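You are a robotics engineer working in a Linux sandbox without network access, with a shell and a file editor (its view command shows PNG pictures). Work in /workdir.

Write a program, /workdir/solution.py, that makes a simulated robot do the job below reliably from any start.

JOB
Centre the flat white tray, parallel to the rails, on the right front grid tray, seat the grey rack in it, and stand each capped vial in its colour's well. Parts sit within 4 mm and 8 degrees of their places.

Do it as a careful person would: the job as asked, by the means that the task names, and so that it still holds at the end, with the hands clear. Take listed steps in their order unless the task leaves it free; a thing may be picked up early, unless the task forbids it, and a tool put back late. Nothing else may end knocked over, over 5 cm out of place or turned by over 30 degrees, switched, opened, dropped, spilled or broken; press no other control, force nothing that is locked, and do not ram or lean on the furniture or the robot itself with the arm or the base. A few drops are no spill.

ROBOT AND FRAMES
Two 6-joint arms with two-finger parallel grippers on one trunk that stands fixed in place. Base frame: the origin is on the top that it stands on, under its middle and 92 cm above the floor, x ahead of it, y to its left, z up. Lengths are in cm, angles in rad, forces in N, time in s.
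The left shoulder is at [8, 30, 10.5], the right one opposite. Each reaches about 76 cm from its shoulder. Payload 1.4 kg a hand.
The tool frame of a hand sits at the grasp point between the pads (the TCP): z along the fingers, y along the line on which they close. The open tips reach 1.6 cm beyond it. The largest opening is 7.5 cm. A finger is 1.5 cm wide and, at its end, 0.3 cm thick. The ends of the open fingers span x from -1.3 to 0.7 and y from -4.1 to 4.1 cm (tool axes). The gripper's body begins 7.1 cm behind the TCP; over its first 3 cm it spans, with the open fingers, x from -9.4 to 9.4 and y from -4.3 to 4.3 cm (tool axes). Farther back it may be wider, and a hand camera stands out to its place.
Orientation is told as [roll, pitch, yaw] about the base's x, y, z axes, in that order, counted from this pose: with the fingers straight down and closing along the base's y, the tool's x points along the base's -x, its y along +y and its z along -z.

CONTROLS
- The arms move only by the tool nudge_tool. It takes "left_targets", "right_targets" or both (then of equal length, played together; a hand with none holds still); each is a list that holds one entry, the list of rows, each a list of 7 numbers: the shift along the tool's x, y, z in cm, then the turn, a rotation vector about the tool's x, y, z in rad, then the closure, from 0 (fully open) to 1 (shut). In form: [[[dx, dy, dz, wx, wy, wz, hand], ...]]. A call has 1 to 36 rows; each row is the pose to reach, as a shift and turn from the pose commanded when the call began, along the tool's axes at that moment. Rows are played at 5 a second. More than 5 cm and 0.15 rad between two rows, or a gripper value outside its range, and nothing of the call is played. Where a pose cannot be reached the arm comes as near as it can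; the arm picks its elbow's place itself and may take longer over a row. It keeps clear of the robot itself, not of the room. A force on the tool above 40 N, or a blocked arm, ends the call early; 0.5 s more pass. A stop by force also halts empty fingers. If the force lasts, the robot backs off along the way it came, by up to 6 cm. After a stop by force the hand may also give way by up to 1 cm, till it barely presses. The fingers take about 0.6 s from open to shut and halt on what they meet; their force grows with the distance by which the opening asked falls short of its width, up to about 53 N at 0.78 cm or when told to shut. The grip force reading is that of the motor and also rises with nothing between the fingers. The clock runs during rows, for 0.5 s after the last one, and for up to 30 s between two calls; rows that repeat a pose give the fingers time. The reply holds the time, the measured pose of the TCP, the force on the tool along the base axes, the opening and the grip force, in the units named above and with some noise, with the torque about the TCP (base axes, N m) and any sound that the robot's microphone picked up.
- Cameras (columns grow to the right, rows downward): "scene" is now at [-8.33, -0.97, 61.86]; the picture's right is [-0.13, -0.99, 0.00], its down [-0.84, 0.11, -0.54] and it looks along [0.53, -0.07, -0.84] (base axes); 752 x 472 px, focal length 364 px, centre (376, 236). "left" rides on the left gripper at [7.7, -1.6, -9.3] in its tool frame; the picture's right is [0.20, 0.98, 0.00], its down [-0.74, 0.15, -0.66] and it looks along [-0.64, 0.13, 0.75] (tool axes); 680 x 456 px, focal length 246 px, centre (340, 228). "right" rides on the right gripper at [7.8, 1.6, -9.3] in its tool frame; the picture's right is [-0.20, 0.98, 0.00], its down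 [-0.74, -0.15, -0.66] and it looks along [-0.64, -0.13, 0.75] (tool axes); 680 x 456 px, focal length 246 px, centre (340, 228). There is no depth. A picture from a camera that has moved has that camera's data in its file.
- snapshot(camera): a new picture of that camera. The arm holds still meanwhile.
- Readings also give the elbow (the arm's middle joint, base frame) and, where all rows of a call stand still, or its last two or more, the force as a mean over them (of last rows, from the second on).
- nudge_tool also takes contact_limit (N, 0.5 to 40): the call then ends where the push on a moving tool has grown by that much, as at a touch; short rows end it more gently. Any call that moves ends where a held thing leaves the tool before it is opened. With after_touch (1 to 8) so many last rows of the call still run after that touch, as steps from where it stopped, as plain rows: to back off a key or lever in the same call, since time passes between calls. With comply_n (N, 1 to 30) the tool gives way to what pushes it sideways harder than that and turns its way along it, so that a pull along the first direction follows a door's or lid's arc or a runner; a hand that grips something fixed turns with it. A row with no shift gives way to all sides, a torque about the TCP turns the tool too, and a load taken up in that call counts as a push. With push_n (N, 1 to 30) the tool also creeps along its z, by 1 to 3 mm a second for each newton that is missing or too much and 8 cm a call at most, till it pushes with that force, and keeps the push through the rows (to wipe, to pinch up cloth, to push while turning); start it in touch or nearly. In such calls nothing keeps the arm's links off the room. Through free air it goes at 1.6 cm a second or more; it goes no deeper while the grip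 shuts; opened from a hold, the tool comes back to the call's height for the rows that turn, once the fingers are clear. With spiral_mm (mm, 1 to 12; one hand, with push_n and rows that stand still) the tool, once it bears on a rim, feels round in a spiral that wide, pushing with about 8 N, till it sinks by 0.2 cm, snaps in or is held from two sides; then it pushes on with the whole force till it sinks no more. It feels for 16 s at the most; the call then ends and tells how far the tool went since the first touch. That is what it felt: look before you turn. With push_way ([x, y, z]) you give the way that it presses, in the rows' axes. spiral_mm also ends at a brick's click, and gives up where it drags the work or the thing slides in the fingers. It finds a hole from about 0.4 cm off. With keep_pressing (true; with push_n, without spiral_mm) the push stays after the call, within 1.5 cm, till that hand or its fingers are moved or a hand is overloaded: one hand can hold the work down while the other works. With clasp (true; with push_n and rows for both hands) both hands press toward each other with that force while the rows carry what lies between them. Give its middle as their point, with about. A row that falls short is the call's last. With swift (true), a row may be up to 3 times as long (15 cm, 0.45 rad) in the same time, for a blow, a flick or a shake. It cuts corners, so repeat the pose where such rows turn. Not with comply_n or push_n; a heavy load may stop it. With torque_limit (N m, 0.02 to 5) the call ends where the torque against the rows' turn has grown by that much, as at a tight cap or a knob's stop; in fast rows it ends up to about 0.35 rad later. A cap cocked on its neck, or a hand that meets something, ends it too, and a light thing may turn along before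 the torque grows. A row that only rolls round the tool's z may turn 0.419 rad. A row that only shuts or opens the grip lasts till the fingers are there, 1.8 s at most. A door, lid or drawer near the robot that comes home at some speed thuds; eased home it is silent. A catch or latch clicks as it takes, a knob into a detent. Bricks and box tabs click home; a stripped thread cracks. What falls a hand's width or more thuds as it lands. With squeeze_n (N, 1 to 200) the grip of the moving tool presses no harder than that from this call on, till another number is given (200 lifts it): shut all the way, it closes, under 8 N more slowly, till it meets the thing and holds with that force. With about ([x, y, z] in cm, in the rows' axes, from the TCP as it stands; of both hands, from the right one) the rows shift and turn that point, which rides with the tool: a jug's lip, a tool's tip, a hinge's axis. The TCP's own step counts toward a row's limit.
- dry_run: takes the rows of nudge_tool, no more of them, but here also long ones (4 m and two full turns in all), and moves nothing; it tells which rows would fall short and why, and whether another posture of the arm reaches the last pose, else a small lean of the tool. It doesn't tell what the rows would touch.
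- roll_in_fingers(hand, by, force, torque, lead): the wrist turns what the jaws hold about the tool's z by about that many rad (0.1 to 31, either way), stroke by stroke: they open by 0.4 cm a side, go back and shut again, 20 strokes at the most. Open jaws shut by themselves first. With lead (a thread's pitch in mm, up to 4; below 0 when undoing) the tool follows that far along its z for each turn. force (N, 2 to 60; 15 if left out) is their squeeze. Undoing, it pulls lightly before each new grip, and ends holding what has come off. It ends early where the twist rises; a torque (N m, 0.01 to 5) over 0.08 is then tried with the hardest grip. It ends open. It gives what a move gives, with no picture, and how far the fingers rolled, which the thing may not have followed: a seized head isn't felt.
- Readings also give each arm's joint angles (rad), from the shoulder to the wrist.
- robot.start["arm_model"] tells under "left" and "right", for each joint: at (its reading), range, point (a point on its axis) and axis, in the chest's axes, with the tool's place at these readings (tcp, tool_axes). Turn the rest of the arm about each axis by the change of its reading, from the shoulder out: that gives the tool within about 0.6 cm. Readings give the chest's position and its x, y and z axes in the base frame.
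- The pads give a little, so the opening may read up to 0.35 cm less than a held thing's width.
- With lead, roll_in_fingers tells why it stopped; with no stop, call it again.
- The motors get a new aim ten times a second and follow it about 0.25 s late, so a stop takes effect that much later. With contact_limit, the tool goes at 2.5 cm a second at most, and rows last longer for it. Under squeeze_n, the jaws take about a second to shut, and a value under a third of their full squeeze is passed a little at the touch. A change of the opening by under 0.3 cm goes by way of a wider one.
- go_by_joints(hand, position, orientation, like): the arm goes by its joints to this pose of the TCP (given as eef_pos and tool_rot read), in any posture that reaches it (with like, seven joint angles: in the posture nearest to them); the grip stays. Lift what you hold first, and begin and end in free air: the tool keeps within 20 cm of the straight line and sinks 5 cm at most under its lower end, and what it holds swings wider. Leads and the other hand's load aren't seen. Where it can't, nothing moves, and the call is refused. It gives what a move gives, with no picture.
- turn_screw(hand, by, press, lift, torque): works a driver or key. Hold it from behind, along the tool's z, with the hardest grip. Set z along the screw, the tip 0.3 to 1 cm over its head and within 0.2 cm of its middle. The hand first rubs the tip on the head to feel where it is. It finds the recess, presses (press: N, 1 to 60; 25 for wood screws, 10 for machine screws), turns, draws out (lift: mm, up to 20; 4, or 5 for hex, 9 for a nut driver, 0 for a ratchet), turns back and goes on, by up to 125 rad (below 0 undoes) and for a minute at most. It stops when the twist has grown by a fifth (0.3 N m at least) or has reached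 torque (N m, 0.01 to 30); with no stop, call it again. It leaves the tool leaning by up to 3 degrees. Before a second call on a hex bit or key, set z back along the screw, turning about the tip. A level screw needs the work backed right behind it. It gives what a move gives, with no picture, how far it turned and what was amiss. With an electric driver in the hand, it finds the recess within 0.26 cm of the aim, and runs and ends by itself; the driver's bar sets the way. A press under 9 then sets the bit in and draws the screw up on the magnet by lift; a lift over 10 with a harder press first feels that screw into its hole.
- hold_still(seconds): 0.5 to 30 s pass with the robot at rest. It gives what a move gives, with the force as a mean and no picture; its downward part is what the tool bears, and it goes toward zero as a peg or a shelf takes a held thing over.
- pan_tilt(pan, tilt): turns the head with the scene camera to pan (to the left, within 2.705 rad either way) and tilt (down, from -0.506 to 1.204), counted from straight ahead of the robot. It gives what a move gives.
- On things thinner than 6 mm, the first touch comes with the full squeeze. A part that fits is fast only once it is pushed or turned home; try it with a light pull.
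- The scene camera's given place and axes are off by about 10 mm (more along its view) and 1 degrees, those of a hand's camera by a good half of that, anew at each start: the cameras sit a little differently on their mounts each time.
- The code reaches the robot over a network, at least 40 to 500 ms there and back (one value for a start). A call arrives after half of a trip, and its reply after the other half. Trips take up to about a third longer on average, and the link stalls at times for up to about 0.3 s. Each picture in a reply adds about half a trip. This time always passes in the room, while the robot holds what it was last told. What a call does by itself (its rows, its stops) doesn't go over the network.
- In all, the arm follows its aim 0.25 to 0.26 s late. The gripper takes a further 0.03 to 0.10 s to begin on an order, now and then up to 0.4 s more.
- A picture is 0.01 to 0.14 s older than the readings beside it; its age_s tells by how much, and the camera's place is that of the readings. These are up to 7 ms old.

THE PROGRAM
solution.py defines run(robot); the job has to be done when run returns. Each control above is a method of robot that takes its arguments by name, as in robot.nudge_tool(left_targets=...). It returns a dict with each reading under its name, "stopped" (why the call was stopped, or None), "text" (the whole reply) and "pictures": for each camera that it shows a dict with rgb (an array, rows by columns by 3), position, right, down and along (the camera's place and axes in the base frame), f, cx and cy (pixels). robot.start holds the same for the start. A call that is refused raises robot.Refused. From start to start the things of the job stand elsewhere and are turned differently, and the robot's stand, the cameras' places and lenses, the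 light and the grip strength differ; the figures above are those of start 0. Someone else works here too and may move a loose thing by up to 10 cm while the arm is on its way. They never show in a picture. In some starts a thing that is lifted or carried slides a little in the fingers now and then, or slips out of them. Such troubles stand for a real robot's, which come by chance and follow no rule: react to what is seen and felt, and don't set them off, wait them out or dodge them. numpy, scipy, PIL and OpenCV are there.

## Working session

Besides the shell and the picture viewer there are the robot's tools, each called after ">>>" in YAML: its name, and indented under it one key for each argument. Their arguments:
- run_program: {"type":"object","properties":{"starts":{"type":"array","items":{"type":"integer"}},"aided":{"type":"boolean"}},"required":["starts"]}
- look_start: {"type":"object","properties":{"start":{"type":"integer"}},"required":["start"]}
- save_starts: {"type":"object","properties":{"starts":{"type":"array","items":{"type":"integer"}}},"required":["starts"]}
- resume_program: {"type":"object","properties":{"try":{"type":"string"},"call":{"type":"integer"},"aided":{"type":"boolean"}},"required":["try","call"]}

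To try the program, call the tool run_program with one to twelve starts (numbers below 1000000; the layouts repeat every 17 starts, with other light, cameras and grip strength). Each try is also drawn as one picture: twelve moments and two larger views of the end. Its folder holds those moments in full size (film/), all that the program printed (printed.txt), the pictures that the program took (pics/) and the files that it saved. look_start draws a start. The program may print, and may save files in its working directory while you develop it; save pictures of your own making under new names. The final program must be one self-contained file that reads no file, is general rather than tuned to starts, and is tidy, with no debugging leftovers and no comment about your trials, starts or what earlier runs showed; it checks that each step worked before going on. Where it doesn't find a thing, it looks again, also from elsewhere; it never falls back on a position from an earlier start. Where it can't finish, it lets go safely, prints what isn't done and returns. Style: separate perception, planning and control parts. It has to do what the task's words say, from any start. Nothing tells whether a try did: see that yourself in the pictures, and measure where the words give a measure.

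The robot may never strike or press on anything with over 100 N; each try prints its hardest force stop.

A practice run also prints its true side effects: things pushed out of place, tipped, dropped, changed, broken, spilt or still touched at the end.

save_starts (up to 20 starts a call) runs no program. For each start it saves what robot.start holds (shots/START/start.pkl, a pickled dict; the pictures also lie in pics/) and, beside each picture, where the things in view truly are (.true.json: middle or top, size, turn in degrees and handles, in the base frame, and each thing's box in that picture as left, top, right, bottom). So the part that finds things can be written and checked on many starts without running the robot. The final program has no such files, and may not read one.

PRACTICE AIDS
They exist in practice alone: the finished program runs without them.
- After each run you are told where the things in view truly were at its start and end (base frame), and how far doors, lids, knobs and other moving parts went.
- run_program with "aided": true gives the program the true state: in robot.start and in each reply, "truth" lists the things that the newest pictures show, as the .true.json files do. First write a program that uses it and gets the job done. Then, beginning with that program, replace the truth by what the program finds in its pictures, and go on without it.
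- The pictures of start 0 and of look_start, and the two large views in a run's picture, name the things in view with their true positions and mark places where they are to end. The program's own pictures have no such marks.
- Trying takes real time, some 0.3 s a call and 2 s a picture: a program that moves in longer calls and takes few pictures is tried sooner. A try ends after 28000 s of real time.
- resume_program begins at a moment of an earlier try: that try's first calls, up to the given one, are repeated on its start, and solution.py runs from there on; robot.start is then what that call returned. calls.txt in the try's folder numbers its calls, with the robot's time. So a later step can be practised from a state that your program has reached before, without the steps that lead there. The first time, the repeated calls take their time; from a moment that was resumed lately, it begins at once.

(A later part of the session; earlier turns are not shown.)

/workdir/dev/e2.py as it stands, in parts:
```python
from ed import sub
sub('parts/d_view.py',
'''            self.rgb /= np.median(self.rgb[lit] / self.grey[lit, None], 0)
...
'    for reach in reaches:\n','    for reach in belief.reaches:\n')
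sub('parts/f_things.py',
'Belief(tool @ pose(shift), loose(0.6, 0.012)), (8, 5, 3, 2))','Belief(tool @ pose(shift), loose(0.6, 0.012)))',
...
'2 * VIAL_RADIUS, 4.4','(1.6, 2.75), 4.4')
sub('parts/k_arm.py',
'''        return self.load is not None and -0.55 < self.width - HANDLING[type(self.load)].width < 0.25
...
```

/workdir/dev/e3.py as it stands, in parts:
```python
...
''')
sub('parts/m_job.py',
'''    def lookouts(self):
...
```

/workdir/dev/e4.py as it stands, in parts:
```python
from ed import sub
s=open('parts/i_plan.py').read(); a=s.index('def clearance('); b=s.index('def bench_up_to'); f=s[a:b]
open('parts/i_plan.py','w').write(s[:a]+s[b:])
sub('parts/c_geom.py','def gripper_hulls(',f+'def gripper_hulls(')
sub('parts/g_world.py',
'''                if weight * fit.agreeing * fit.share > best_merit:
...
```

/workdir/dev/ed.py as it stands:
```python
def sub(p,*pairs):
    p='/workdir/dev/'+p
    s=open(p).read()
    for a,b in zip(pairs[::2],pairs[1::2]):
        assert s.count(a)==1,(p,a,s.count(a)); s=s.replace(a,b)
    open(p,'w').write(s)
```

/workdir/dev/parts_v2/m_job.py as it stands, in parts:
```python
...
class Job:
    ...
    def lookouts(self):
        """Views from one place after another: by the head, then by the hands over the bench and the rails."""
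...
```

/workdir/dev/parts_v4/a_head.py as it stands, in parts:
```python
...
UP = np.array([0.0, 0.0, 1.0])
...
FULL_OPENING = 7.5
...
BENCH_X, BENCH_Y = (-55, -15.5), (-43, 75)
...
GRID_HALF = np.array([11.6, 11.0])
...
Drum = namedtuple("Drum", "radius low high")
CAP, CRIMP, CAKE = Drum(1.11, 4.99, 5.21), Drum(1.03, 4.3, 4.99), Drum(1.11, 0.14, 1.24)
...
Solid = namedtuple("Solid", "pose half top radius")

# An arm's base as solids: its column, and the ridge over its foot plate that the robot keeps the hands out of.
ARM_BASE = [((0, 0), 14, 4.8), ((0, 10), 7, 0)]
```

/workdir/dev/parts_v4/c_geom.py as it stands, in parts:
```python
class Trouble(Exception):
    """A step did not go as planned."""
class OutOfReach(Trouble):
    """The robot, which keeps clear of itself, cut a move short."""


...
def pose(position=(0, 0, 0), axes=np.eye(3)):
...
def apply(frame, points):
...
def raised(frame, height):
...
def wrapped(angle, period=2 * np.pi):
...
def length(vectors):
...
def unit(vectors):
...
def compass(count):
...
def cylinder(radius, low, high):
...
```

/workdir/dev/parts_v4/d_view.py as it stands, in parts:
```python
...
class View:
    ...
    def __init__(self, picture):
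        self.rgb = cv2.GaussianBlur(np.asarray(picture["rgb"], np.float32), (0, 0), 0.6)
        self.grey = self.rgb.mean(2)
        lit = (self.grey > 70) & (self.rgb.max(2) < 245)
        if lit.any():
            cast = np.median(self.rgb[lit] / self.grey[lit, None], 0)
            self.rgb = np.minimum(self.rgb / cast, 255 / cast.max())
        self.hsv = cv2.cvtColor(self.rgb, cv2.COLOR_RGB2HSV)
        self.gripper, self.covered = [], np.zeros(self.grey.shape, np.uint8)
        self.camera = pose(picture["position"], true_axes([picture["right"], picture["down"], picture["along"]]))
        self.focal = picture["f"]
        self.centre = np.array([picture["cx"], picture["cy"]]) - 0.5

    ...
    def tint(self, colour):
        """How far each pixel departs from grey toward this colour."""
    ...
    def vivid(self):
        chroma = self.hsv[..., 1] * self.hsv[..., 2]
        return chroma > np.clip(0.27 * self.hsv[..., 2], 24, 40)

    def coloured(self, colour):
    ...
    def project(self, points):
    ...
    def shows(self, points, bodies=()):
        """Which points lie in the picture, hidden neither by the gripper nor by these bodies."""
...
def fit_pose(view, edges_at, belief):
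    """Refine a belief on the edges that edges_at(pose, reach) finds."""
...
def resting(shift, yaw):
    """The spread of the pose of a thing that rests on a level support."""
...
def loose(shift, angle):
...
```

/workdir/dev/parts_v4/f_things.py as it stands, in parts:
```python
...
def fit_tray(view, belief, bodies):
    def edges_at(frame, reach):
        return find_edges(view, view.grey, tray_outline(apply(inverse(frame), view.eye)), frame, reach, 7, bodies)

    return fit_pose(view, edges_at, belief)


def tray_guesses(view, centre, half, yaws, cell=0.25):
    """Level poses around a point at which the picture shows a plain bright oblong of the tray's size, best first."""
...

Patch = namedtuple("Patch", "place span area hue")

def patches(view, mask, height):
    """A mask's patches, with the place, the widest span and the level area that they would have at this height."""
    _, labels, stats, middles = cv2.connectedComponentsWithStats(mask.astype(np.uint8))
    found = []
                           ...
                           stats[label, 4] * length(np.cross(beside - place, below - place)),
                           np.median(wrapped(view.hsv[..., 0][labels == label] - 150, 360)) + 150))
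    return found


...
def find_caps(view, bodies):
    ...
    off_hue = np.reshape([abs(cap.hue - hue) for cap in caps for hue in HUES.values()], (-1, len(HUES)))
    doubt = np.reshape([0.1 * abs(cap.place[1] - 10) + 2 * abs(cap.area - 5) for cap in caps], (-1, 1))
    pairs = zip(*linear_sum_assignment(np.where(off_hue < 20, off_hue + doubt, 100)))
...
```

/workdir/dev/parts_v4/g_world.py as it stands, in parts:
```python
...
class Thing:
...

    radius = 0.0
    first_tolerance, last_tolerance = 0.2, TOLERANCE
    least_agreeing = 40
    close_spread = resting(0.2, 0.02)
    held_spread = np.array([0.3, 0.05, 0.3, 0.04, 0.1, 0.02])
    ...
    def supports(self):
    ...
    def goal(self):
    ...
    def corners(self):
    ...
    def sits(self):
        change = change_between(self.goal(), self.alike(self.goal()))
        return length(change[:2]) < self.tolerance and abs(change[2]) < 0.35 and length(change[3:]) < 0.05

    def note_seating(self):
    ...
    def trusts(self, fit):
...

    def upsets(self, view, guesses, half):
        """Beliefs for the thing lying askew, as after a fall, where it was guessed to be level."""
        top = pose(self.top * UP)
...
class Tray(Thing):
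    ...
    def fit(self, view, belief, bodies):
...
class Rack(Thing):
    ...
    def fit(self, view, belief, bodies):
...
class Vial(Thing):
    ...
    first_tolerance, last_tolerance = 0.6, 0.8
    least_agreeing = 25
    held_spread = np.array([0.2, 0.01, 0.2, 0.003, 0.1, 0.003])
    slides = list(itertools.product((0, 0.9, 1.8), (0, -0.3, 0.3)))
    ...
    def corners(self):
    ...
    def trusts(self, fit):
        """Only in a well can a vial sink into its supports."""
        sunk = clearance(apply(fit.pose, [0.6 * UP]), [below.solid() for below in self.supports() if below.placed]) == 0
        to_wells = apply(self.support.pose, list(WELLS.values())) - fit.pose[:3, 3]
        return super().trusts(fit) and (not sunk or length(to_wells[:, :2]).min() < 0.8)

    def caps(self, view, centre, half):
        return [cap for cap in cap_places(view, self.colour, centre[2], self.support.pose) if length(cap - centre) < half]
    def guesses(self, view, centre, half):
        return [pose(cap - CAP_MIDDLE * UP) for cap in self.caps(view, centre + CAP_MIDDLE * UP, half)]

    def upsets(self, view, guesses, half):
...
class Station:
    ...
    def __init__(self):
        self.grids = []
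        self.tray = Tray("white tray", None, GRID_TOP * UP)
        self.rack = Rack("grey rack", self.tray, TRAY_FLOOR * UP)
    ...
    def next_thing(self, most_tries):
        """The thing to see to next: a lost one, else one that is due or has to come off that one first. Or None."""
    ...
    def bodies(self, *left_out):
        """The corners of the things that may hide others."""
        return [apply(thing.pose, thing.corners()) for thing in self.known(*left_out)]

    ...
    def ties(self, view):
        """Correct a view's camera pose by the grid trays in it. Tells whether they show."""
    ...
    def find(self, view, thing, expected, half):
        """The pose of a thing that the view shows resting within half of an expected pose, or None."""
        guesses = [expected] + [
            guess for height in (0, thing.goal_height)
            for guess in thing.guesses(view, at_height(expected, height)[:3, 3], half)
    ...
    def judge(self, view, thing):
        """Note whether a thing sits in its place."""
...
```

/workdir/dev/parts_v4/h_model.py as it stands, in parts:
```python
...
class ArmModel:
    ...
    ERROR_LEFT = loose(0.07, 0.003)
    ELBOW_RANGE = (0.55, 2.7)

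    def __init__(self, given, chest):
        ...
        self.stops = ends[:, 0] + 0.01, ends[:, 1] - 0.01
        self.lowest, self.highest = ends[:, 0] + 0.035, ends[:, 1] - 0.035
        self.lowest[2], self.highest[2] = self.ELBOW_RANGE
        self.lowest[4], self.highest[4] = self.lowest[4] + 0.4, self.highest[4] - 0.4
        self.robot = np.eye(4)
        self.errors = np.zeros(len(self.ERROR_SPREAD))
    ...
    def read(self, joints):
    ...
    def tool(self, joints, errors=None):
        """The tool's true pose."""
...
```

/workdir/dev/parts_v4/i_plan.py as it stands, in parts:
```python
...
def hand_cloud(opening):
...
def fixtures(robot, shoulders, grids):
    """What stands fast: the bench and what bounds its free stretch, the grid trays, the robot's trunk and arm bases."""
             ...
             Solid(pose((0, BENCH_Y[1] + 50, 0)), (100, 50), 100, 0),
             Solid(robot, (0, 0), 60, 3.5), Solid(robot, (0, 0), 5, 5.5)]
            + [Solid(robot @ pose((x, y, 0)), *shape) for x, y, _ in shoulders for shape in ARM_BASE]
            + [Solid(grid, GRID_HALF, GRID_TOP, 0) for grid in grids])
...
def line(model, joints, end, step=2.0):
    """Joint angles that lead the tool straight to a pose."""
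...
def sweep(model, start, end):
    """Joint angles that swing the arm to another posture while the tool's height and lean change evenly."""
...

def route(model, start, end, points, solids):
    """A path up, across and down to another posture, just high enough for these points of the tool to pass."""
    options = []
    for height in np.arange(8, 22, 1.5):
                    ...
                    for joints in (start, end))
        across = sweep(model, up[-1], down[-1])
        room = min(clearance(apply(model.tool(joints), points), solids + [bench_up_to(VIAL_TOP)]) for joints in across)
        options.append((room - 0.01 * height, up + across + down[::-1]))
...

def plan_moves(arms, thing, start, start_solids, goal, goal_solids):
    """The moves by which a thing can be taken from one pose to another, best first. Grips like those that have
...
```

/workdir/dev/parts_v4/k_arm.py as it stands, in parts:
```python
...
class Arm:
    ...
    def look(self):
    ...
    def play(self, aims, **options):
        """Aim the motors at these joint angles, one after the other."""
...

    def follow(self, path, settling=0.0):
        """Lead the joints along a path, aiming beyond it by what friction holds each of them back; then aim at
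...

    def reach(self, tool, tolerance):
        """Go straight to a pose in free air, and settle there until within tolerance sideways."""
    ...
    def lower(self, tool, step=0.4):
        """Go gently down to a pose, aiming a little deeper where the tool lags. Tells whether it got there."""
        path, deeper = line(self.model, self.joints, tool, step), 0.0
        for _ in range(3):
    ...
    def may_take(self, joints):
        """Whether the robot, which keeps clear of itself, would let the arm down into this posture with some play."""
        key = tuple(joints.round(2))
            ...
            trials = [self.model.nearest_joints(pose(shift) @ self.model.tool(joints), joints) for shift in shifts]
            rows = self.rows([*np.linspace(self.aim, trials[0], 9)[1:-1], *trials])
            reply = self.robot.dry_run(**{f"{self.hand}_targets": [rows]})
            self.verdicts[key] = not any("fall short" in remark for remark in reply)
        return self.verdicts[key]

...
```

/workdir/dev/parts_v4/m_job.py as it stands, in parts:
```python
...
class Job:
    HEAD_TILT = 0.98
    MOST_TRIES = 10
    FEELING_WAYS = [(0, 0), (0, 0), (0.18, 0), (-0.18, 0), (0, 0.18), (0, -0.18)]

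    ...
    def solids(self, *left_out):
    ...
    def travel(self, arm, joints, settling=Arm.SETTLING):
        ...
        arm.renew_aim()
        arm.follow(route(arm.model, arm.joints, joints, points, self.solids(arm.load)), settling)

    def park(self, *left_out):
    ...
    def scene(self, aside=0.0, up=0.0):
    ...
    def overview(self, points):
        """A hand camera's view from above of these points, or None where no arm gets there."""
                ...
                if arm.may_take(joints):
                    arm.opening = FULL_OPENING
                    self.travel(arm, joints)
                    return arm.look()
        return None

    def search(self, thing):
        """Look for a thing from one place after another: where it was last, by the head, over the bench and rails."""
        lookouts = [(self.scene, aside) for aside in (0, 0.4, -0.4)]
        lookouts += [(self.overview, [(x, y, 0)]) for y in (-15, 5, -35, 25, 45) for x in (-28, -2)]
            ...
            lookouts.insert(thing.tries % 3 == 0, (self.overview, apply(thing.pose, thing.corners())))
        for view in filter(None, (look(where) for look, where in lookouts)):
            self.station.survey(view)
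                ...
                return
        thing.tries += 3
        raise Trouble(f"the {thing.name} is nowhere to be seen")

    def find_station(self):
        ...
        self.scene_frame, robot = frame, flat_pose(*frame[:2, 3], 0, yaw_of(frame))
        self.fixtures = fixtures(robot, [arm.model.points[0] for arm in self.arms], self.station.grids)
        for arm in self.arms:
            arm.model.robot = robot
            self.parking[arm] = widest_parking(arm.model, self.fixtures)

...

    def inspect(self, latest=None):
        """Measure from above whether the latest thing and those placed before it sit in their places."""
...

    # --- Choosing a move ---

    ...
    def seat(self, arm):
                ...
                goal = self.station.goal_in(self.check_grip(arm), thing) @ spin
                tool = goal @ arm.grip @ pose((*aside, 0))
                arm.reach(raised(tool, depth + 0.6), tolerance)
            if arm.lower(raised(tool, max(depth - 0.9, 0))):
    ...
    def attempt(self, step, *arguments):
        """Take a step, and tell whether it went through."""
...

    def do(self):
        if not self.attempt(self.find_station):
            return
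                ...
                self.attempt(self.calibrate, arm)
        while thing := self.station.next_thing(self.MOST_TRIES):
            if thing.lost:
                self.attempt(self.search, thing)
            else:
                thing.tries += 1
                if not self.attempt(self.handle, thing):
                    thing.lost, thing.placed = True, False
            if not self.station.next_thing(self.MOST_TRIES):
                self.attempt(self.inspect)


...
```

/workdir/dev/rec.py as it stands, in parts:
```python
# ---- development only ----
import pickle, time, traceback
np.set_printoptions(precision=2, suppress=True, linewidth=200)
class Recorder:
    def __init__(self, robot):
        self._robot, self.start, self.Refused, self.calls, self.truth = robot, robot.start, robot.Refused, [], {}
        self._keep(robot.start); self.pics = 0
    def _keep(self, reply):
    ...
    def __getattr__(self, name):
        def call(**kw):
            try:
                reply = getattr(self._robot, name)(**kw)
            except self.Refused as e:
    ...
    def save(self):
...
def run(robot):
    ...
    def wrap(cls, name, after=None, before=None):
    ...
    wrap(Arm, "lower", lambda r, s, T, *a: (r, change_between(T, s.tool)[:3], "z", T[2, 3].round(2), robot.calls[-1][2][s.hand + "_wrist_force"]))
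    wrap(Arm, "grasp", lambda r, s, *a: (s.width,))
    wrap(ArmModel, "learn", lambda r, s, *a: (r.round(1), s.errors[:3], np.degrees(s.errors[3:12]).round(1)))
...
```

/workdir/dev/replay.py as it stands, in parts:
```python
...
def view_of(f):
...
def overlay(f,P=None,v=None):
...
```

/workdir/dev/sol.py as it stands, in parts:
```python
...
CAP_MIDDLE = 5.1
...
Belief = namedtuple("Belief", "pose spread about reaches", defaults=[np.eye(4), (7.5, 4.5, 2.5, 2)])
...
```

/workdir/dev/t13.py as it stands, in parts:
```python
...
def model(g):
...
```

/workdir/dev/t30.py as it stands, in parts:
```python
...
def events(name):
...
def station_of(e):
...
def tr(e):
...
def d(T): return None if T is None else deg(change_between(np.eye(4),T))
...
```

```bash
cd /workdir/dev; cat > e1.py <<'E'
from ed import sub
s=open('parts/k_arm.py').read()
a=s.index('    def follow(self, path, settling=0.0):'); b=s.index('    def reach(self, tool, tolerance):')
s=s[:a]+'''    def allows(self, aims):
        """Whether the robot, which keeps clear of itself, would follow these aims."""
        picked = np.unique(np.linspace(0, len(aims) - 1, self.ROWS_A_CALL).round().astype(int))
        rows = self.rows(np.clip(aims, *self.model.stops)[picked])
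        return not any("fall short" in remark for remark in self.robot.dry_run(**{f"{self.hand}_targets": [rows]}))

    def aims_along(self, path, lead, settling):
        """Aims that lead the joints along a path: beyond it by this share of what friction holds each of them back,
        and at last at the middle of that play, so that the arm stands still. Settling, the joints back off by so
        many times that much and all come in from the same sides, which repeats well."""
        at, ways, aims, end = self.joints, np.zeros(6), [], path[-1] + self.bias
        for joints in path:
            turning = abs(joints - at) > 0.002
            ways, at = np.where(turning, np.sign(joints - at), ways), np.where(turning, joints, at)
            aims.append(joints + self.bias + lead * ways * self.FRICTION)
        if settling:
            aims[-1:] = [end - self.SETTLING_WAYS * (settling * self.FRICTION + 0.006)] * 2
            aims += [end + self.SETTLING_WAYS * (self.FRICTION - left) for left in (0.0056, 0.0028, 0.0008, 0)]
        return aims + [aims[-1], end]

    def follow(self, path, settling=0.0):
        """Lead the joints along a path, with less play around it where the robot's own body leaves no room."""
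        for lead, backing in dict.fromkeys([(1, settling), (1, 0), (0, 0)]):
            aims = self.aims_along(path, lead, backing)
            if self.allows(aims):
                self.play(aims)
                if backing:
                    self.allow_for_miss(path[-1])
                return
        raise OutOfReach(f"the {self.hand} arm would meet the robot's own body")

    def allow_for_miss(self, joints, most=0.05):
        self.bias = np.clip(self.bias + np.clip(0.85 * (joints - self.joints), -most, most), -0.05, 0.05)

'''+s[b:]
open('parts/k_arm.py','w').write(s)
sub('parts/k_arm.py','''        """Go gently down to a pose, aiming a little deeper where the tool lags. Tells whether it got there."""
''','''        """Go gently down to a pose, checking the course shortly before it, and aiming a little deeper where the
        tool lags. Tells whether it got there."""
        if self.tool[2, 3] > tool[2, 3] + 1.8:
            path = line(self.model, self.joints, raised(tool, 1.2), step)
            self.follow(path)
            self.allow_for_miss(path[-1], 0.015)
''','''        """Whether the robot, which keeps clear of itself, would let the arm down into this posture with some play."""''',
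'''        """Whether the robot would let the arm down into this posture with some play."""''',
'''            rows = self.rows([*np.linspace(self.aim, trials[0], 9)[1:-1], *trials])
            reply = self.robot.dry_run(**{f"{self.hand}_targets": [rows]})
            self.verdicts[key] = not any("fall short" in remark for remark in reply)
''','''            self.verdicts[key] = self.allows([*np.linspace(self.aim, trials[0], 9)[1:-1], *trials])
''')
sub('parts/c_geom.py','"""The robot, which keeps clear of itself, cut a move short."""','"""The robot, which keeps clear of itself, does not make a move."""')
sub('parts/h_model.py','''    ELBOW_RANGE = (0.55, 2.7)
''','''    KEPT_FROM_STOPS = np.array([0.035, 0.035, 0, 0.035, 0.435, 0.085])
    ELBOW_RANGE = (0.55, 2.7)
''','''ends[:, 0] + 0.035, ends[:, 1] - 0.035''','''ends[:, 0] + self.KEPT_FROM_STOPS, ends[:, 1] - self.KEPT_FROM_STOPS''',
'''        self.lowest[4], self.highest[4] = self.lowest[4] + 0.4, self.highest[4] - 0.4
''','')
sub('parts/i_plan.py','''def route(model, start, end, points, solids):
    """A path up, across and down to another posture, just high enough for these points of the tool to pass."""
''','''# Which joints have moved by the end of each leg of a way: all at once, the shoulder's swing first, or that last.
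LEGS = [[True], [np.arange(6) == 0, True], [np.arange(6) > 0, True]]


def route(model, start, end, legs, points, solids):
    """A path up, across and down to another posture, just high enough for these points of the tool to pass."""
''','''        across = sweep(model, up[-1], down[-1])
''','''        stops = [np.where(done, down[-1], up[-1]) for done in (False, *legs)]
        across = [joints for leg in zip(stops, stops[1:]) for joints in sweep(model, *leg)]
''','''             Solid(robot, (0, 0), 60, 3.5), Solid(robot, (0, 0), 5, 5.5)]
''','''             *(Solid(robot, (0, 0), drum.high, drum.radius) for drum in TRUNK)]
''')
sub('parts/a_head.py','''# An arm's base as solids''','''TRUNK = [Drum(3.5, 0, 60), Drum(5.5, 0, 5)]

# An arm's base as solids''')
sub('parts/m_job.py','''        arm.follow(route(arm.model, arm.joints, joints, points, self.solids(arm.load)), settling)
''','''        for legs in LEGS:
            with contextlib.suppress(OutOfReach):
                arm.follow(route(arm.model, arm.joints, joints, legs, points, self.solids(arm.load)), settling)
                return
        raise OutOfReach(f"the {arm.hand} arm has no way there")
''','''                    arm.opening = FULL_OPENING
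                    self.travel(arm, joints)
                    return arm.look()
''','''                    arm.opening = FULL_OPENING
                    with contextlib.suppress(OutOfReach):
                        self.travel(arm, joints)
                        return arm.look()
''','''    MOST_TRIES = 10
''','''    MOST_TRIES, MOST_STEPS = 10, 60
''','''        """Look for a thing from one place after another: where it was last, by the head, over the bench and rails."""
''','''        """Look for a thing from one place after another: where it was put and where it was last, by the head,
        over the bench and the rails."""
''','''        for view in filter(None,''','''        if thing.seatings:
            lookouts.insert(0, (self.overview, apply(thing.goal(), thing.corners())))
        for view in filter(None,''','''        thing.tries += 3
''','','''        while thing := self.station.next_thing(self.MOST_TRIES):
            if thing.lost:
                self.attempt(self.search, thing)
            else:
                thing.tries += 1
                if not self.attempt(self.handle, thing):
                    thing.lost, thing.placed = True, False
            if not self.station.next_thing(self.MOST_TRIES):
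                self.attempt(self.inspect)
''','''        for _ in range(self.MOST_STEPS):
            if not self.station.next_thing(self.MOST_TRIES):
                self.attempt(self.inspect_all)
            thing = self.station.next_thing(self.MOST_TRIES)
            if not thing:
                return
            self.see_to(thing)
''','''    def do(self):
''','''    def see_to(self, thing):
        if thing.lost:
            thing.tries += 0 if self.attempt(self.search, thing) else 3
            return
        thing.tries += 1
        if not self.attempt(self.handle, thing):
            thing.lost, thing.placed = True, False

    def do(self):
''','''            arm.model.robot = robot
''','''            arm.model.robot = robot
''','''        self.fixtures = fixtures(robot,''','''        self.station.trunk = [apply(robot, cylinder(drum.radius + 1, drum.low, drum.high - 1)) for drum in TRUNK]
        self.fixtures = fixtures(robot,''',
'''                tool = goal @ arm.grip @ pose((*aside, 0))
''','''                tool = seating_pose(goal, arm.grip, depth) @ pose((*aside, 0))
''')
s=open('parts/m_job.py').read()
a=s.index('    def inspect(self, latest=None):'); b=s.index('    # --- Choosing a move ---')
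s=s[:a]+'''    def measuring_view(self, things):
        """A view of these things' places that is tied to the grid trays."""
        view = self.overview(np.concatenate([apply(thing.goal(), thing.corners()) for thing in things]))
        if not (view and self.station.ties(view)):
            view = self.scene()
            if not self.station.ties(view):
                raise Trouble("the grid tray was not seen")
        return view

    def inspect(self, latest):
        """Measure from above whether the latest thing and those that it rests on sit in their places."""
        view = self.measuring_view([latest if latest in self.station.vials else self.station.tray])
        for thing in reversed(latest.supports()):
            if thing.shows_in(view):
                self.station.judge(view, thing)
        self.station.judge(view, latest)

    def inspect_all(self):
        """Measure whether all that was placed still sits, looking again for what the fingers hide."""
        unseen = [thing for thing in self.station.things if thing.placed]
        for _ in range(3):
            if unseen:
                view = self.measuring_view(unseen)
                for thing in [thing for thing in unseen if thing.shows_in(view)]:
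                    self.station.judge(view, thing)
                    unseen.remove(thing)

'''+s[b:]
open('parts/m_job.py','w').write(s)
sub('parts/i_plan.py','''def plan_moves(arms,''','''def seating_pose(goal, grip, depth):
    """The tool's pose with a thing sunk this deep into its place; higher where the fingertips would meet the rim."""
    tips = apply(grip, hand_cloud(0))[:, 2].min()
    return raised(goal @ grip, max(0, depth + 0.3 - tips))


def plan_moves(arms,''')
sub('parts/g_world.py','''        return length(change[:2]) < self.tolerance and abs(change[2]) < 0.35 and length(change[3:]) < 0.05
''','''        return (length(change[:2]) < self.tolerance and abs(change[2]) < 0.35 and length(change[3:5]) < 0.05
                and abs(change[5]) < 0.13 * self.tolerance)

    def shows_in(self, view):
        return view.shows(apply(self.pose, self.corners())).mean() > self.least_shown
''','''    least_agreeing = 40
''','''    least_agreeing, least_shown = 40, 0.7
''','''    least_agreeing = 25
''','''    least_agreeing, least_shown = 25, 0.99
''','''        """Only in a well can a vial sink into its supports."""
''','''        """A vial stays on the bench or the grid trays, and only in a well can it sink into its supports."""
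        x, y, _ = fit.pose[:3, 3]
''','''        return super().trusts(fit) and (not sunk or length(to_wells[:, :2]).min() < 0.8)
''','''        return (super().trusts(fit) and BENCH_X[0] < x < GRID_HALF[0] and BENCH_Y[0] < y < BENCH_Y[1]
                and (not sunk or length(to_wells[:, :2]).min() < 0.8))
''','''        self.grids = []
''','''        self.grids, self.trunk = [], []
''','''        """The corners of the things that may hide others."""
        return [apply''','''        """The corners of what may hide a thing."""
        return self.trunk + [apply''','''        guesses = [expected] + [
''','''        guesses = [expected] + [thing.goal()] * (thing.seatings > 0) + [
''')
sub('parts/f_things.py','''    return fit_pose(view, edges_at, belief)


Patch''','''    fit = fit_pose(view, edges_at, belief)
    return fit if cap_agrees(view, colour, fit.pose, bodies) else fit._replace(agreeing=0, share=0.0)


def cap_agrees(view, colour, vial, bodies):
    """Whether what shows of the top of a vial's cap has this colour."""
    top = apply(vial, 0.55 * CAP.radius * compass(8) + CAP.high * UP)
    top = top[view.shows(top, bodies) & (unit(view.eye - top) @ vial[:3, 2] > 0.25)]
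    columns, rows = view.project(top).round().astype(int).T
    return 2 * view.coloured(colour)[rows, columns].sum() >= len(top)


Patch''','"place span area hue"','"place span area hue chroma"',
'''                           np.median(wrapped(view.hsv[..., 0][labels == label] - 150, 360)) + 150))''',
'''                           np.median(wrapped(view.hsv[..., 0][labels == label] - 150, 360)) + 150,
                           np.median(view.chroma[labels == label])))''',
'''2 * abs(cap.area - 5) for cap in caps]''','''2 * abs(cap.area - 5) + 600 / cap.chroma for cap in caps]''')
sub('parts/d_view.py','''        chroma = self.hsv[..., 1] * self.hsv[..., 2]
        return chroma > np''','''        return self.chroma > np''','''        self.gripper, self.covered = [], np.zeros(self.grey.shape''','''        self.chroma = self.hsv[..., 1] * self.hsv[..., 2]
        self.gripper, self.covered = [], np.zeros(self.grey.shape''')
sub('rec.py','''        def call(**kw):
''','''        def call(**kw):
            if len(self.calls) > 1800 or time.time() - self.t0 > 2400: raise RuntimeError("dev guard")
''','self.pics = 0','self.pics = 0; self.t0 = time.time()',
'''    wrap(Arm, "grasp",''','''    wrap(Arm, "allows", lambda r, s, *a: None if r else ("NOT", sys._getframe(2).f_code.co_name, sys._getframe(3).f_code.co_name))
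    wrap(Arm, "grasp",''','import pickle, time, traceback','import pickle, sys, time, traceback')
E
python e1.py && bash build.sh dev && python t50.py && ls ev_* | tr '\n' ' '
```

```text
white tray False [ -0.34 -29.62   0.11  -0.54  -0.27  -0.26]
grey rack False [-25.94 -21.76   0.02  -0.11  -0.04   5.21]
red vial False [-22.71  25.55  -0.     0.     0.     0.  ]
orange vial False [-24.67   1.18   0.     0.     0.     0.  ]
yellow vial False [-33.76   1.39   0.     0.     0.     0.  ]
green vial False [-31.7   15.91   0.     0.     0.     0.  ]
blue vial False [-27.4  10.3   0.    0.    0.    0. ]
purple vial False [-21.57  19.04   0.     0.     0.     0.  ]
[-42.62  16.9   -1.5 ]
ev_017_start28.pkl ev_018_start17.pkl ev_018_start22.pkl ev_018_start23.pkl ev_018_start26.pkl ev_018_start27.pkl ev_018_start29.pkl 
```

```bash
cd /workdir/dev; python - <<'E'
from ed import sub
sub('parts/g_world.py','''[expected] + [thing.goal()] * (thing.seatings > 0) + [''','''[expected] + [''',
'''        return [pose(cap - CAP_MIDDLE * UP) for cap in self.caps(view, centre + CAP_MIDDLE * UP, half)]
''','''        standing = [pose(cap - CAP_MIDDLE * UP) for cap in self.caps(view, centre + CAP_MIDDLE * UP, half)]
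        return [self.goal(), *standing] if self.seatings else standing
''')
E
bash build.sh dev; (timeout 560 python t30.py 021_start28 018_start17 018_start22 021_start34 021_start37 > /tmp/a.txt 2>&1 &) ; timeout 560 python t30.py 018_start23 018_start26 018_start27 018_start29 021_start35 021_start40 > /tmp/b.txt 2>&1; sleep 5; cat /tmp/a.txt /tmp/b.txt | tr -s ' ' | cut -c1-220
```

```text
018_start23 293 follow_held check_grip right purple vial old [-22.32 17.53 -0.06 -0.09 -0.75 -0. ] new [-23.64 17.53 -0.65 -0.08 24.29 -0.05] (array([-22.5, 17.6, 2.6]), 0)
018_start23 296 follow_held check_grip right purple vial old [-22.28 17.57 2.91 -0.21 -0.83 0.19] new [-23.52 17.57 2.3 -0.24 24.83 0.11] (array([-22.5, 17.5, 5.6]), 0)
018_start23 300 follow_held check_grip right purple vial old [ -0.14 -11.23 8.58 -0.02 -0.98 -90.32] new [ -0.13 -9.9 8.02 21.12 20.07 -88.47] (array([ -0.3, -11.1, 11.3]), 1)
018_start23 301 follow_held check_grip right purple vial old [ -0.14 -11.25 8.58 -0.05 -1.01 -90.32] new [ -0.13 -9.93 8. 20.83 19.76 -88.53] (array([ -0.3, -11.1, 11.3]), 1)
018_start23 303 follow_held check_grip right purple vial old [ -0.04 -11.15 6.43 0.11 -0.17 -90.59] new [ -0.02 -9.71 5.93 21.82 21.31 -88.69] (array([ -0.2, -11. , 9.1]), 1)
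018_start23 126 0 26
018_start26 135 0 28
018_start27 53 find notices_moves right yellow vial old [-23.67 14.7 0.06 -0.05 0.03 -0. ] new [-24.18 15.74 -0. 0.05 0.04 -0. ] (array([-23.5, 14.4, 2.6]), 0)
018_start27 78 find locate scene white tray old [ 3.38 1.4 0.1 0.1 -0.41 0.17] new [ 0.5 0.22 2.94 0.09 -0.43 0.1 ] (array([0.6, 0.3, 3.7]), 0)
018_start27 16 0 4
018_start29 146 follow_held check_grip right red vial old [-0.3 10.9 8.3 -0.23 -0.27 30.07] new [-1.58 10.16 8.01 -6.55 23. 29.83] (array([-0.5, 11. , 11.1]), 0)
018_start29 147 follow_held check_grip right red vial old [-0.31 10.9 8.31 -0.23 -0.28 30.07] new [-1.2 10.38 7.78 -6.01 21.03 29.89] (array([-0.5, 11. , 11.1]), 0)
018_start29 307 follow_held check_grip right orange vial old [-0.38 6.11 7.85 -0.52 0.45 75.08] new [ -0.74 4.75 7.46 -17.02 21.8 73.73] (array([-0.5, 6.2, 10.6]), 2)
018_start29 308 follow_held check_grip right orange vial old [-0.38 6.11 7.84 -0.55 0.49 75.08] new [ -0.71 4.87 7.39 -16.9 21.64 73.75] (array([-0.5, 6.2, 10.6]), 2)
018_start29 310 follow_held check_grip right orange vial old [-0.23 6.46 6.6 -0.23 -0.38 75.36] new [ -0.55 5.2 6.18 -16.19 20.15 74.13] (array([-0.3, 6.4, 9.4]), 1)
018_start29 125 0 24
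021_start35 143 81 29
021_start40 376 follow_held check_grip right purple vial old [-22.46 17.41 -0.03 -0.1 -1.01 0. ] new [-23.8 17.42 -0.67 0.06 25.72 -0.03] (array([-22.5, 17.5, 2.6]), 0)
021_start40 383 follow_held check_grip right purple vial old [ 0.16 -11.36 8.62 0.61 -0.94 -74.22] new [ -0.19 -10.06 7.99 18.4 22.32 -72.54] (array([ 0.1, -11.3, 11.2]), 2)
021_start40 384 follow_held check_grip right purple vial old [ 0.16 -11.37 8.61 0.57 -0.99 -74.22] new [ -0.19 -10.08 7.98 18.2 22.08 -72.57] (array([ 0.1, -11.3, 11.2]), 2)
021_start40 403 follow_held check_grip right yellow vial old [-28.65 32.98 -0.09 0.77 -0.62 -45.15] new [-29.7 32.38 -0.75 -20.98 16.21 -44.48] (array([-28.7, 32.9, 2.6]), 0)
021_start40 406 follow_held check_grip right yellow vial old [-28.69 32.92 2.78 0.52 -0.73 -45.02] new [-29.74 32.31 2.13 -21.05 15.91 -44.4 ] (array([-28.7, 32.8, 5.5]), 0)
021_start40 177 98 40
```

```bash
cd /workdir/dev; cat > t54.py <<'E'
from t30 import *
rows=[]
for name in ['018_start17','018_start22','018_start23','018_start26','018_start29','021_start35','021_start40']:
    for e in events(name):
        if 'vial' not in e['name'] or e['result'] is None: continue
        t=tr(e)
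        if not t or length(t[0][:2]-e['result'][:2,3])>1: continue
        s,th=station_of(e); v=view_of(e); P=e['result']
        top=apply(P,0.55*CAP.radius*compass(8)+CAP.high*UP); top=top[v.shows(top,s.bodies(th))]
        if not len(top): continue
        c,r=v.project(top).round().astype(int).T
        rows.append((name,e['call'],e['kind'],th.colour,(unit(v.eye-top)@P[:3,2]).mean(),v.coloured(th.colour)[r,c].mean(),np.median(v.tint(th.colour)[r,c]),np.median(wrapped(v.hsv[r,c,0]-HUES[th.colour],360)),np.median(v.hsv[r,c,2])))
print(len(rows))
for r in sorted(rows,key=lambda r:r[6])[:22]: print(*r[:4],np.array(r[4:]))
for col in HUES: print(col,np.percentile([r[7] for r in rows if r[3]==col],[0,2,50,98,100]))
E
python t54.py; cat /tmp/a.txt | tr -s ' ' | cut -c1-220
```

```text
515
018_start17 319 follow_held green [ 0.37  0.    2.45 27.51 12.15]
018_start17 317 follow_held green [ 0.37  0.    2.74 23.12 12.22]
018_start17 316 follow_held green [ 0.37  0.    3.16 22.25 12.7 ]
018_start29 211 follow_held green [ 0.21  0.    4.61 10.51 21.57]
018_start29 207 follow_held green [ 0.21  0.    5.06 16.23 24.91]
018_start22 299 follow_held green [ 0.21  0.    6.16 -5.78 40.42]
018_start29 307 follow_held orange [  0.41   0.     7.18 -20.64  15.89]
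021_start40 296 follow_held blue [ 0.45  0.    7.32  8.39 20.57]
018_start29 310 follow_held orange [  0.41   0.     7.55 -24.82  18.67]
021_start40 293 follow_held blue [ 0.45  0.    7.72  7.16 20.12]
018_start29 308 follow_held orange [  0.41   0.     8.01 -21.98  17.7 ]
018_start22 302 follow_held green [ 0.21  0.    8.17  6.93 46.72]
018_start29 146 follow_held red [ 0.41  0.    8.21 -8.11 70.02]
018_start26 312 follow_held purple [  0.37   0.     8.53 -11.97  24.95]
018_start26 309 follow_held purple [  0.37   0.     8.55 -10.87  20.6 ]
018_start29 147 follow_held red [ 0.41  0.    8.85 -5.97 76.78]
018_start26 310 follow_held purple [  0.37   0.     9.11 -12.93  23.75]
018_start29 149 follow_held red [ 0.41  0.    9.94 -5.54 81.24]
018_start17 134 follow_held red [  0.2    0.    11.85 -23.29 104.22]
018_start26 254 follow_held blue [ 0.37  0.   11.94  0.9  22.92]
018_start26 252 follow_held blue [ 0.37  0.   11.98  1.44 24.13]
018_start26 251 follow_held blue [ 0.37  0.   12.04  2.04 23.77]
red [-23.29 -19.68  -1.08   1.01   1.89]
orange [-24.82 -21.31  -5.4    3.59   9.55]
yellow [-13.77 -13.48  -6.48   3.79   6.59]
green [-5.78 -1.57  1.63 22.43 27.51]
blue [-7.99 -3.59  0.42  4.01  8.39]
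purple [-28.32 -23.37  -0.87   3.77   5.35]
```

```bash
cd /workdir/dev; python - <<'E'
from ed import sub
sub('parts/f_things.py','''    fit = fit_pose(view, edges_at, belief)
    return fit if cap_agrees(view, colour, fit.pose, bodies) else fit._replace(agreeing=0, share=0.0)
''','''    return fit_pose(view, edges_at, belief)
''')
sub('parts/g_world.py','''    def upsets(self, view, guesses, half):
        """Beliefs for the thing lying askew''','''    def has_its_colour(self, view, found, bodies):
        return True

    def upsets(self, view, guesses, half):
        """Beliefs for the thing lying askew''','''    def caps(self, view, centre, half):''','''    def has_its_colour(self, view, found, bodies):
        """Close by, the hand's shadow takes the colour out of a cap."""
        return length(found[:3, 3] - view.eye) < SHADED or cap_agrees(view, self.colour, found, bodies)

    def caps(self, view, centre, half):''')
s=open('t54.py').read().replace("if not len(top): continue","if not len(top): continue\n        dist=length(top.mean(0)-v.eye)").replace("np.median(v.hsv[r,c,2])))","np.median(v.hsv[r,c,2]),dist))")
s=s[:s.index('print(len(rows))')]+'''
for k in('find','track','follow_held'):
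    X=np.array([r[4:] for r in rows if r[2]==k]); print(k,len(X),'dist',np.percentile(X[:,-1],[0,10,50,90,100]),'bad dist',np.sort(X[X[:,1]<.5][:,-1])[::-1][:8],'tint',np.sort(X[X[:,-1]>12.5][:,2])[:8])
'''
open('t54.py','w').write(s)
E
bash build.sh; python t54.py; cat /tmp/a.txt | tr -s ' ' | cut -c1-220 | grep -v follow_held
```

```text
find 204 dist [13.77 14.3  18.43 27.58 65.7 ] bad dist [] tint [40.63 45.77 47.76 52.1  53.87 53.96 54.95 58.84]
track 90 dist [10.72 11.49 13.15 14.42 14.86] bad dist [12.82 12.48 12.02 11.92] tint [20.01 44.09 44.96 45.66 48.52 51.41 53.72 53.73]
follow_held 221 dist [10.74 11.34 11.92 12.47 12.77] bad dist [12.77 12.76 12.76 12.76 12.46 12.45 12.45 12.44] tint [ 6.16  8.17 18.88 19.64 20.8  26.38 26.6  26.94]
```

```bash
cd /workdir/dev; python - <<'E'
from ed import sub
sub('parts/g_world.py','''    def has_its_colour(self, view, found, bodies):
        return True

''','','''    def has_its_colour(self, view, found, bodies):
        """Close by, the hand's shadow takes the colour out of a cap."""
        return length(found[:3, 3] - view.eye) < SHADED or cap_agrees(view, self.colour, found, bodies)

''','')
sub('parts/f_things.py','''    return fit_pose(view, edges_at, belief)


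def cap_agrees''','''    fit = fit_pose(view, edges_at, belief)
    return fit if cap_agrees(view, colour, fit.pose, bodies) else fit._replace(agreeing=0, share=0.0)


def cap_agrees''','''    """Whether what shows of the top of a vial's cap has this colour."""''',
'''    """Whether what shows of the top of a vial's cap, away from the hand's shadow, has this colour."""''',
'''(unit(view.eye - top) @ vial[:3, 2] > 0.25)]''','''(unit(view.eye - top) @ vial[:3, 2] > 0.25) & (length(view.eye - top) > 14)]''')
E
bash build.sh dev; pkill -f t30.py; ls ev_021*; (timeout 560 python t30.py 021_start28 018_start17 018_start22 > /tmp/a.txt 2>&1 &) ; timeout 560 python t30.py 018_start23 018_start26 018_start29 021_start35 021_start40 021_start37 > /tmp/b.txt 2>&1; sleep 5; cat /tmp/a.txt /tmp/b.txt | tr -s ' ' | cut -c1-220
```

```text
ev_021_start28.pkl
ev_021_start35.pkl
ev_021_start40.pkl
021_start28 389 find locate right blue vial old [ 47.84 -64.66 0.01 -0.01 -0.03 -0. ] new None (array([-0.1, -6.8, 6.7]), 0)
021_start28 400 find locate right blue vial old [-19.32 -65.64 0.03 0.06 0. -0. ] new None (array([-0.1, -6.8, 6.7]), 0)
021_start28 403 find locate right blue vial old [ 17.02 -64.38 -0.01 0.05 0.08 -0. ] new None (array([-0.1, -6.8, 6.7]), 0)
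021_start28 412 find locate right blue vial old [-19.67 -65.01 0.09 0.01 -0.04 -0.01] new None (array([-0.1, -6.8, 6.7]), 0)
021_start28 418 find locate right blue vial old [ -22.9 -144. 0.06 -0.03 -0.04 0. ] new [ 11.3 -39.45 -0.06 -0.02 0.09 -0. ] (array([-0.1, -6.8, 6.7]), 0)
021_start28 427 find locate right blue vial old [-19.41 -65.08 0.06 0.09 0.02 0.01] new None (array([-0.1, -6.8, 6.7]), 0)
021_start28 433 find locate right blue vial old [ 19.84 -36.02 3.03 -1.29 6.61 -0. ] new None (array([-0.1, -6.8, 6.7]), 0)
021_start28 441 find locate right blue vial old [ 26.27 -34.1 5.65 57.29 76.28 -57.18] new None (array([-0.1, -6.8, 6.7]), 0)
021_start28 152 0 34
018_start17 137 0 26
018_start22 196 find notices_moves left green vial old None new [-33. 25.42 -0. -1.27 -1.74 -0. ] (array([-33.1, 25.5, 2.6]), 0)
018_start22 158 0 31
018_start23 126 0 27
018_start26 135 0 29
018_start29 125 0 24
021_start35 143 0 27
021_start40 177 0 35
021_start37 156 88 30
```

```bash
cd /workdir/dev; cat > t55.py <<'E'
from t30 import *
e=[e for e in events('021_start28') if e['call']==381 and 'blue' in e['name']][0]
s,t=station_of(e); v=view_of(e)
for x in s.things: x.placed=True
print(d(t.pose),d(e['result']),t.shows_in(v),v.shows(apply(t.pose,t.corners())).mean())
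f=t.fit(v,Belief(t.pose,resting(1,0.05)),s.bodies(t)); print(d(f.pose),f.agreeing,f.share)
f=t.fit(v,Belief(e['result'],loose(.01,.001)),s.bodies(t)); print(d(f.pose),f.agreeing,f.share)
print(d(s.find(v,t,t.pose,12)))
u,w=v.project(t.pose[:3,3]).astype(int); H,W=v.grey.shape; u,w=W-u,H-w
crop=lambda im: cv2.resize(im[max(0,w-90):w+90,max(0,u-110):u+110],None,fx=2.5,fy=2.5)
save([crop(overlay(e,P,v)) for P in (t.pose,e['result'])])
E
python t55.py
```

```text
[  0.02  -6.96   4.04   0.11  -0.23 -89.7 ] [  2.54 -11.66   5.18   1.79   9.45  -0.  ] True 1.0
[  0.33  -7.13   4.03   0.1   -0.15 -89.7 ] 36 0.6792452830188679
[  2.54 -11.66   5.18   1.79   9.45  -0.  ] 55 0.7857142857142857
[  2.54 -11.66   5.18   1.79   9.45  -0.  ]
```

View /workdir/pics/a.png

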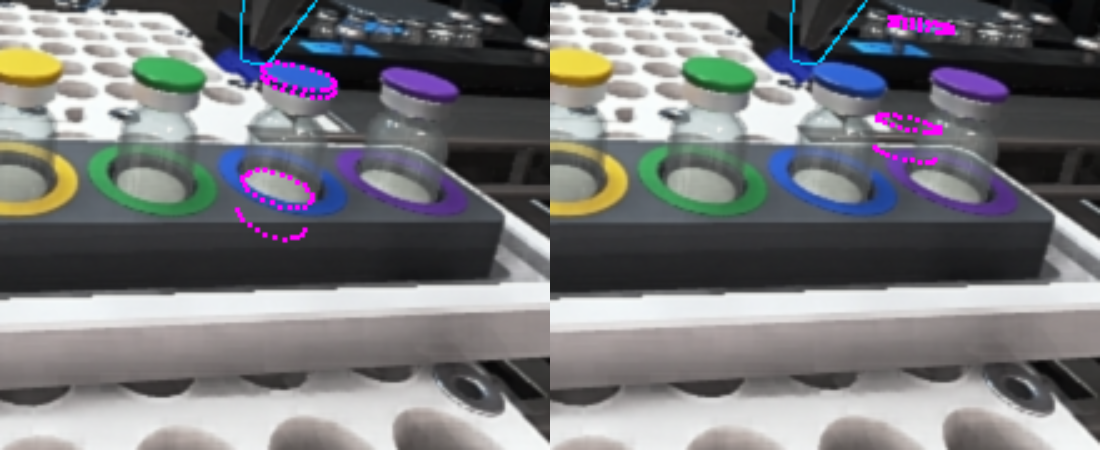

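```bash
cd /workdir/dev; python - <<'E'
from ed import sub
sub('parts/g_world.py','''    least_agreeing, least_shown = 40, 0.7
''','''    least_agreeing, least_shown, sure_share = 40, 0.7, 1.0
''','''    least_agreeing, least_shown = 25, 0.99
''','''    least_agreeing, least_shown, sure_share = 25, 0.99, 0.58
''','''        guesses = [expected] + [
''','''        unmoved = thing.fit(view, Belief(expected, resting(1, 0.05)), self.bodies(thing))
        if thing.trusts(unmoved) and unmoved.share > thing.sure_share:
            return unmoved.pose
        guesses = [expected] + [
''')
E
bash build.sh dev; python t55.py | tail -1; (timeout 300 python t30.py 018_start17 018_start22 021_start37 > /tmp/a.txt 2>&1 &) ; timeout 300 python t30.py 018_start29 021_start35 021_start40 > /tmp/b.txt 2>&1; sleep 8; cat /tmp/a.txt /tmp/b.txt | tr -s ' ' | cut -c1-220
```

```text
[  0.33  -7.13   4.03   0.1   -0.15 -89.7 ]
018_start17 137 0 25
018_start22 196 find notices_moves left green vial old None new [-33. 25.42 -0. -1.27 -1.74 -0. ] (array([-33.1, 25.5, 2.6]), 0)
018_start22 158 0 32
021_start37 156 0 30
018_start29 125 0 23
021_start35 143 0 27
021_start40 248 find locate left yellow vial old [-32.89 7.6 0.09 -0.17 0. 0. ] new [-33.09 8.19 0.53 0.33 1.17 -15.33] (array([-32.8, 7.8, 2.6]), 0)
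021_start40 177 0 35
```

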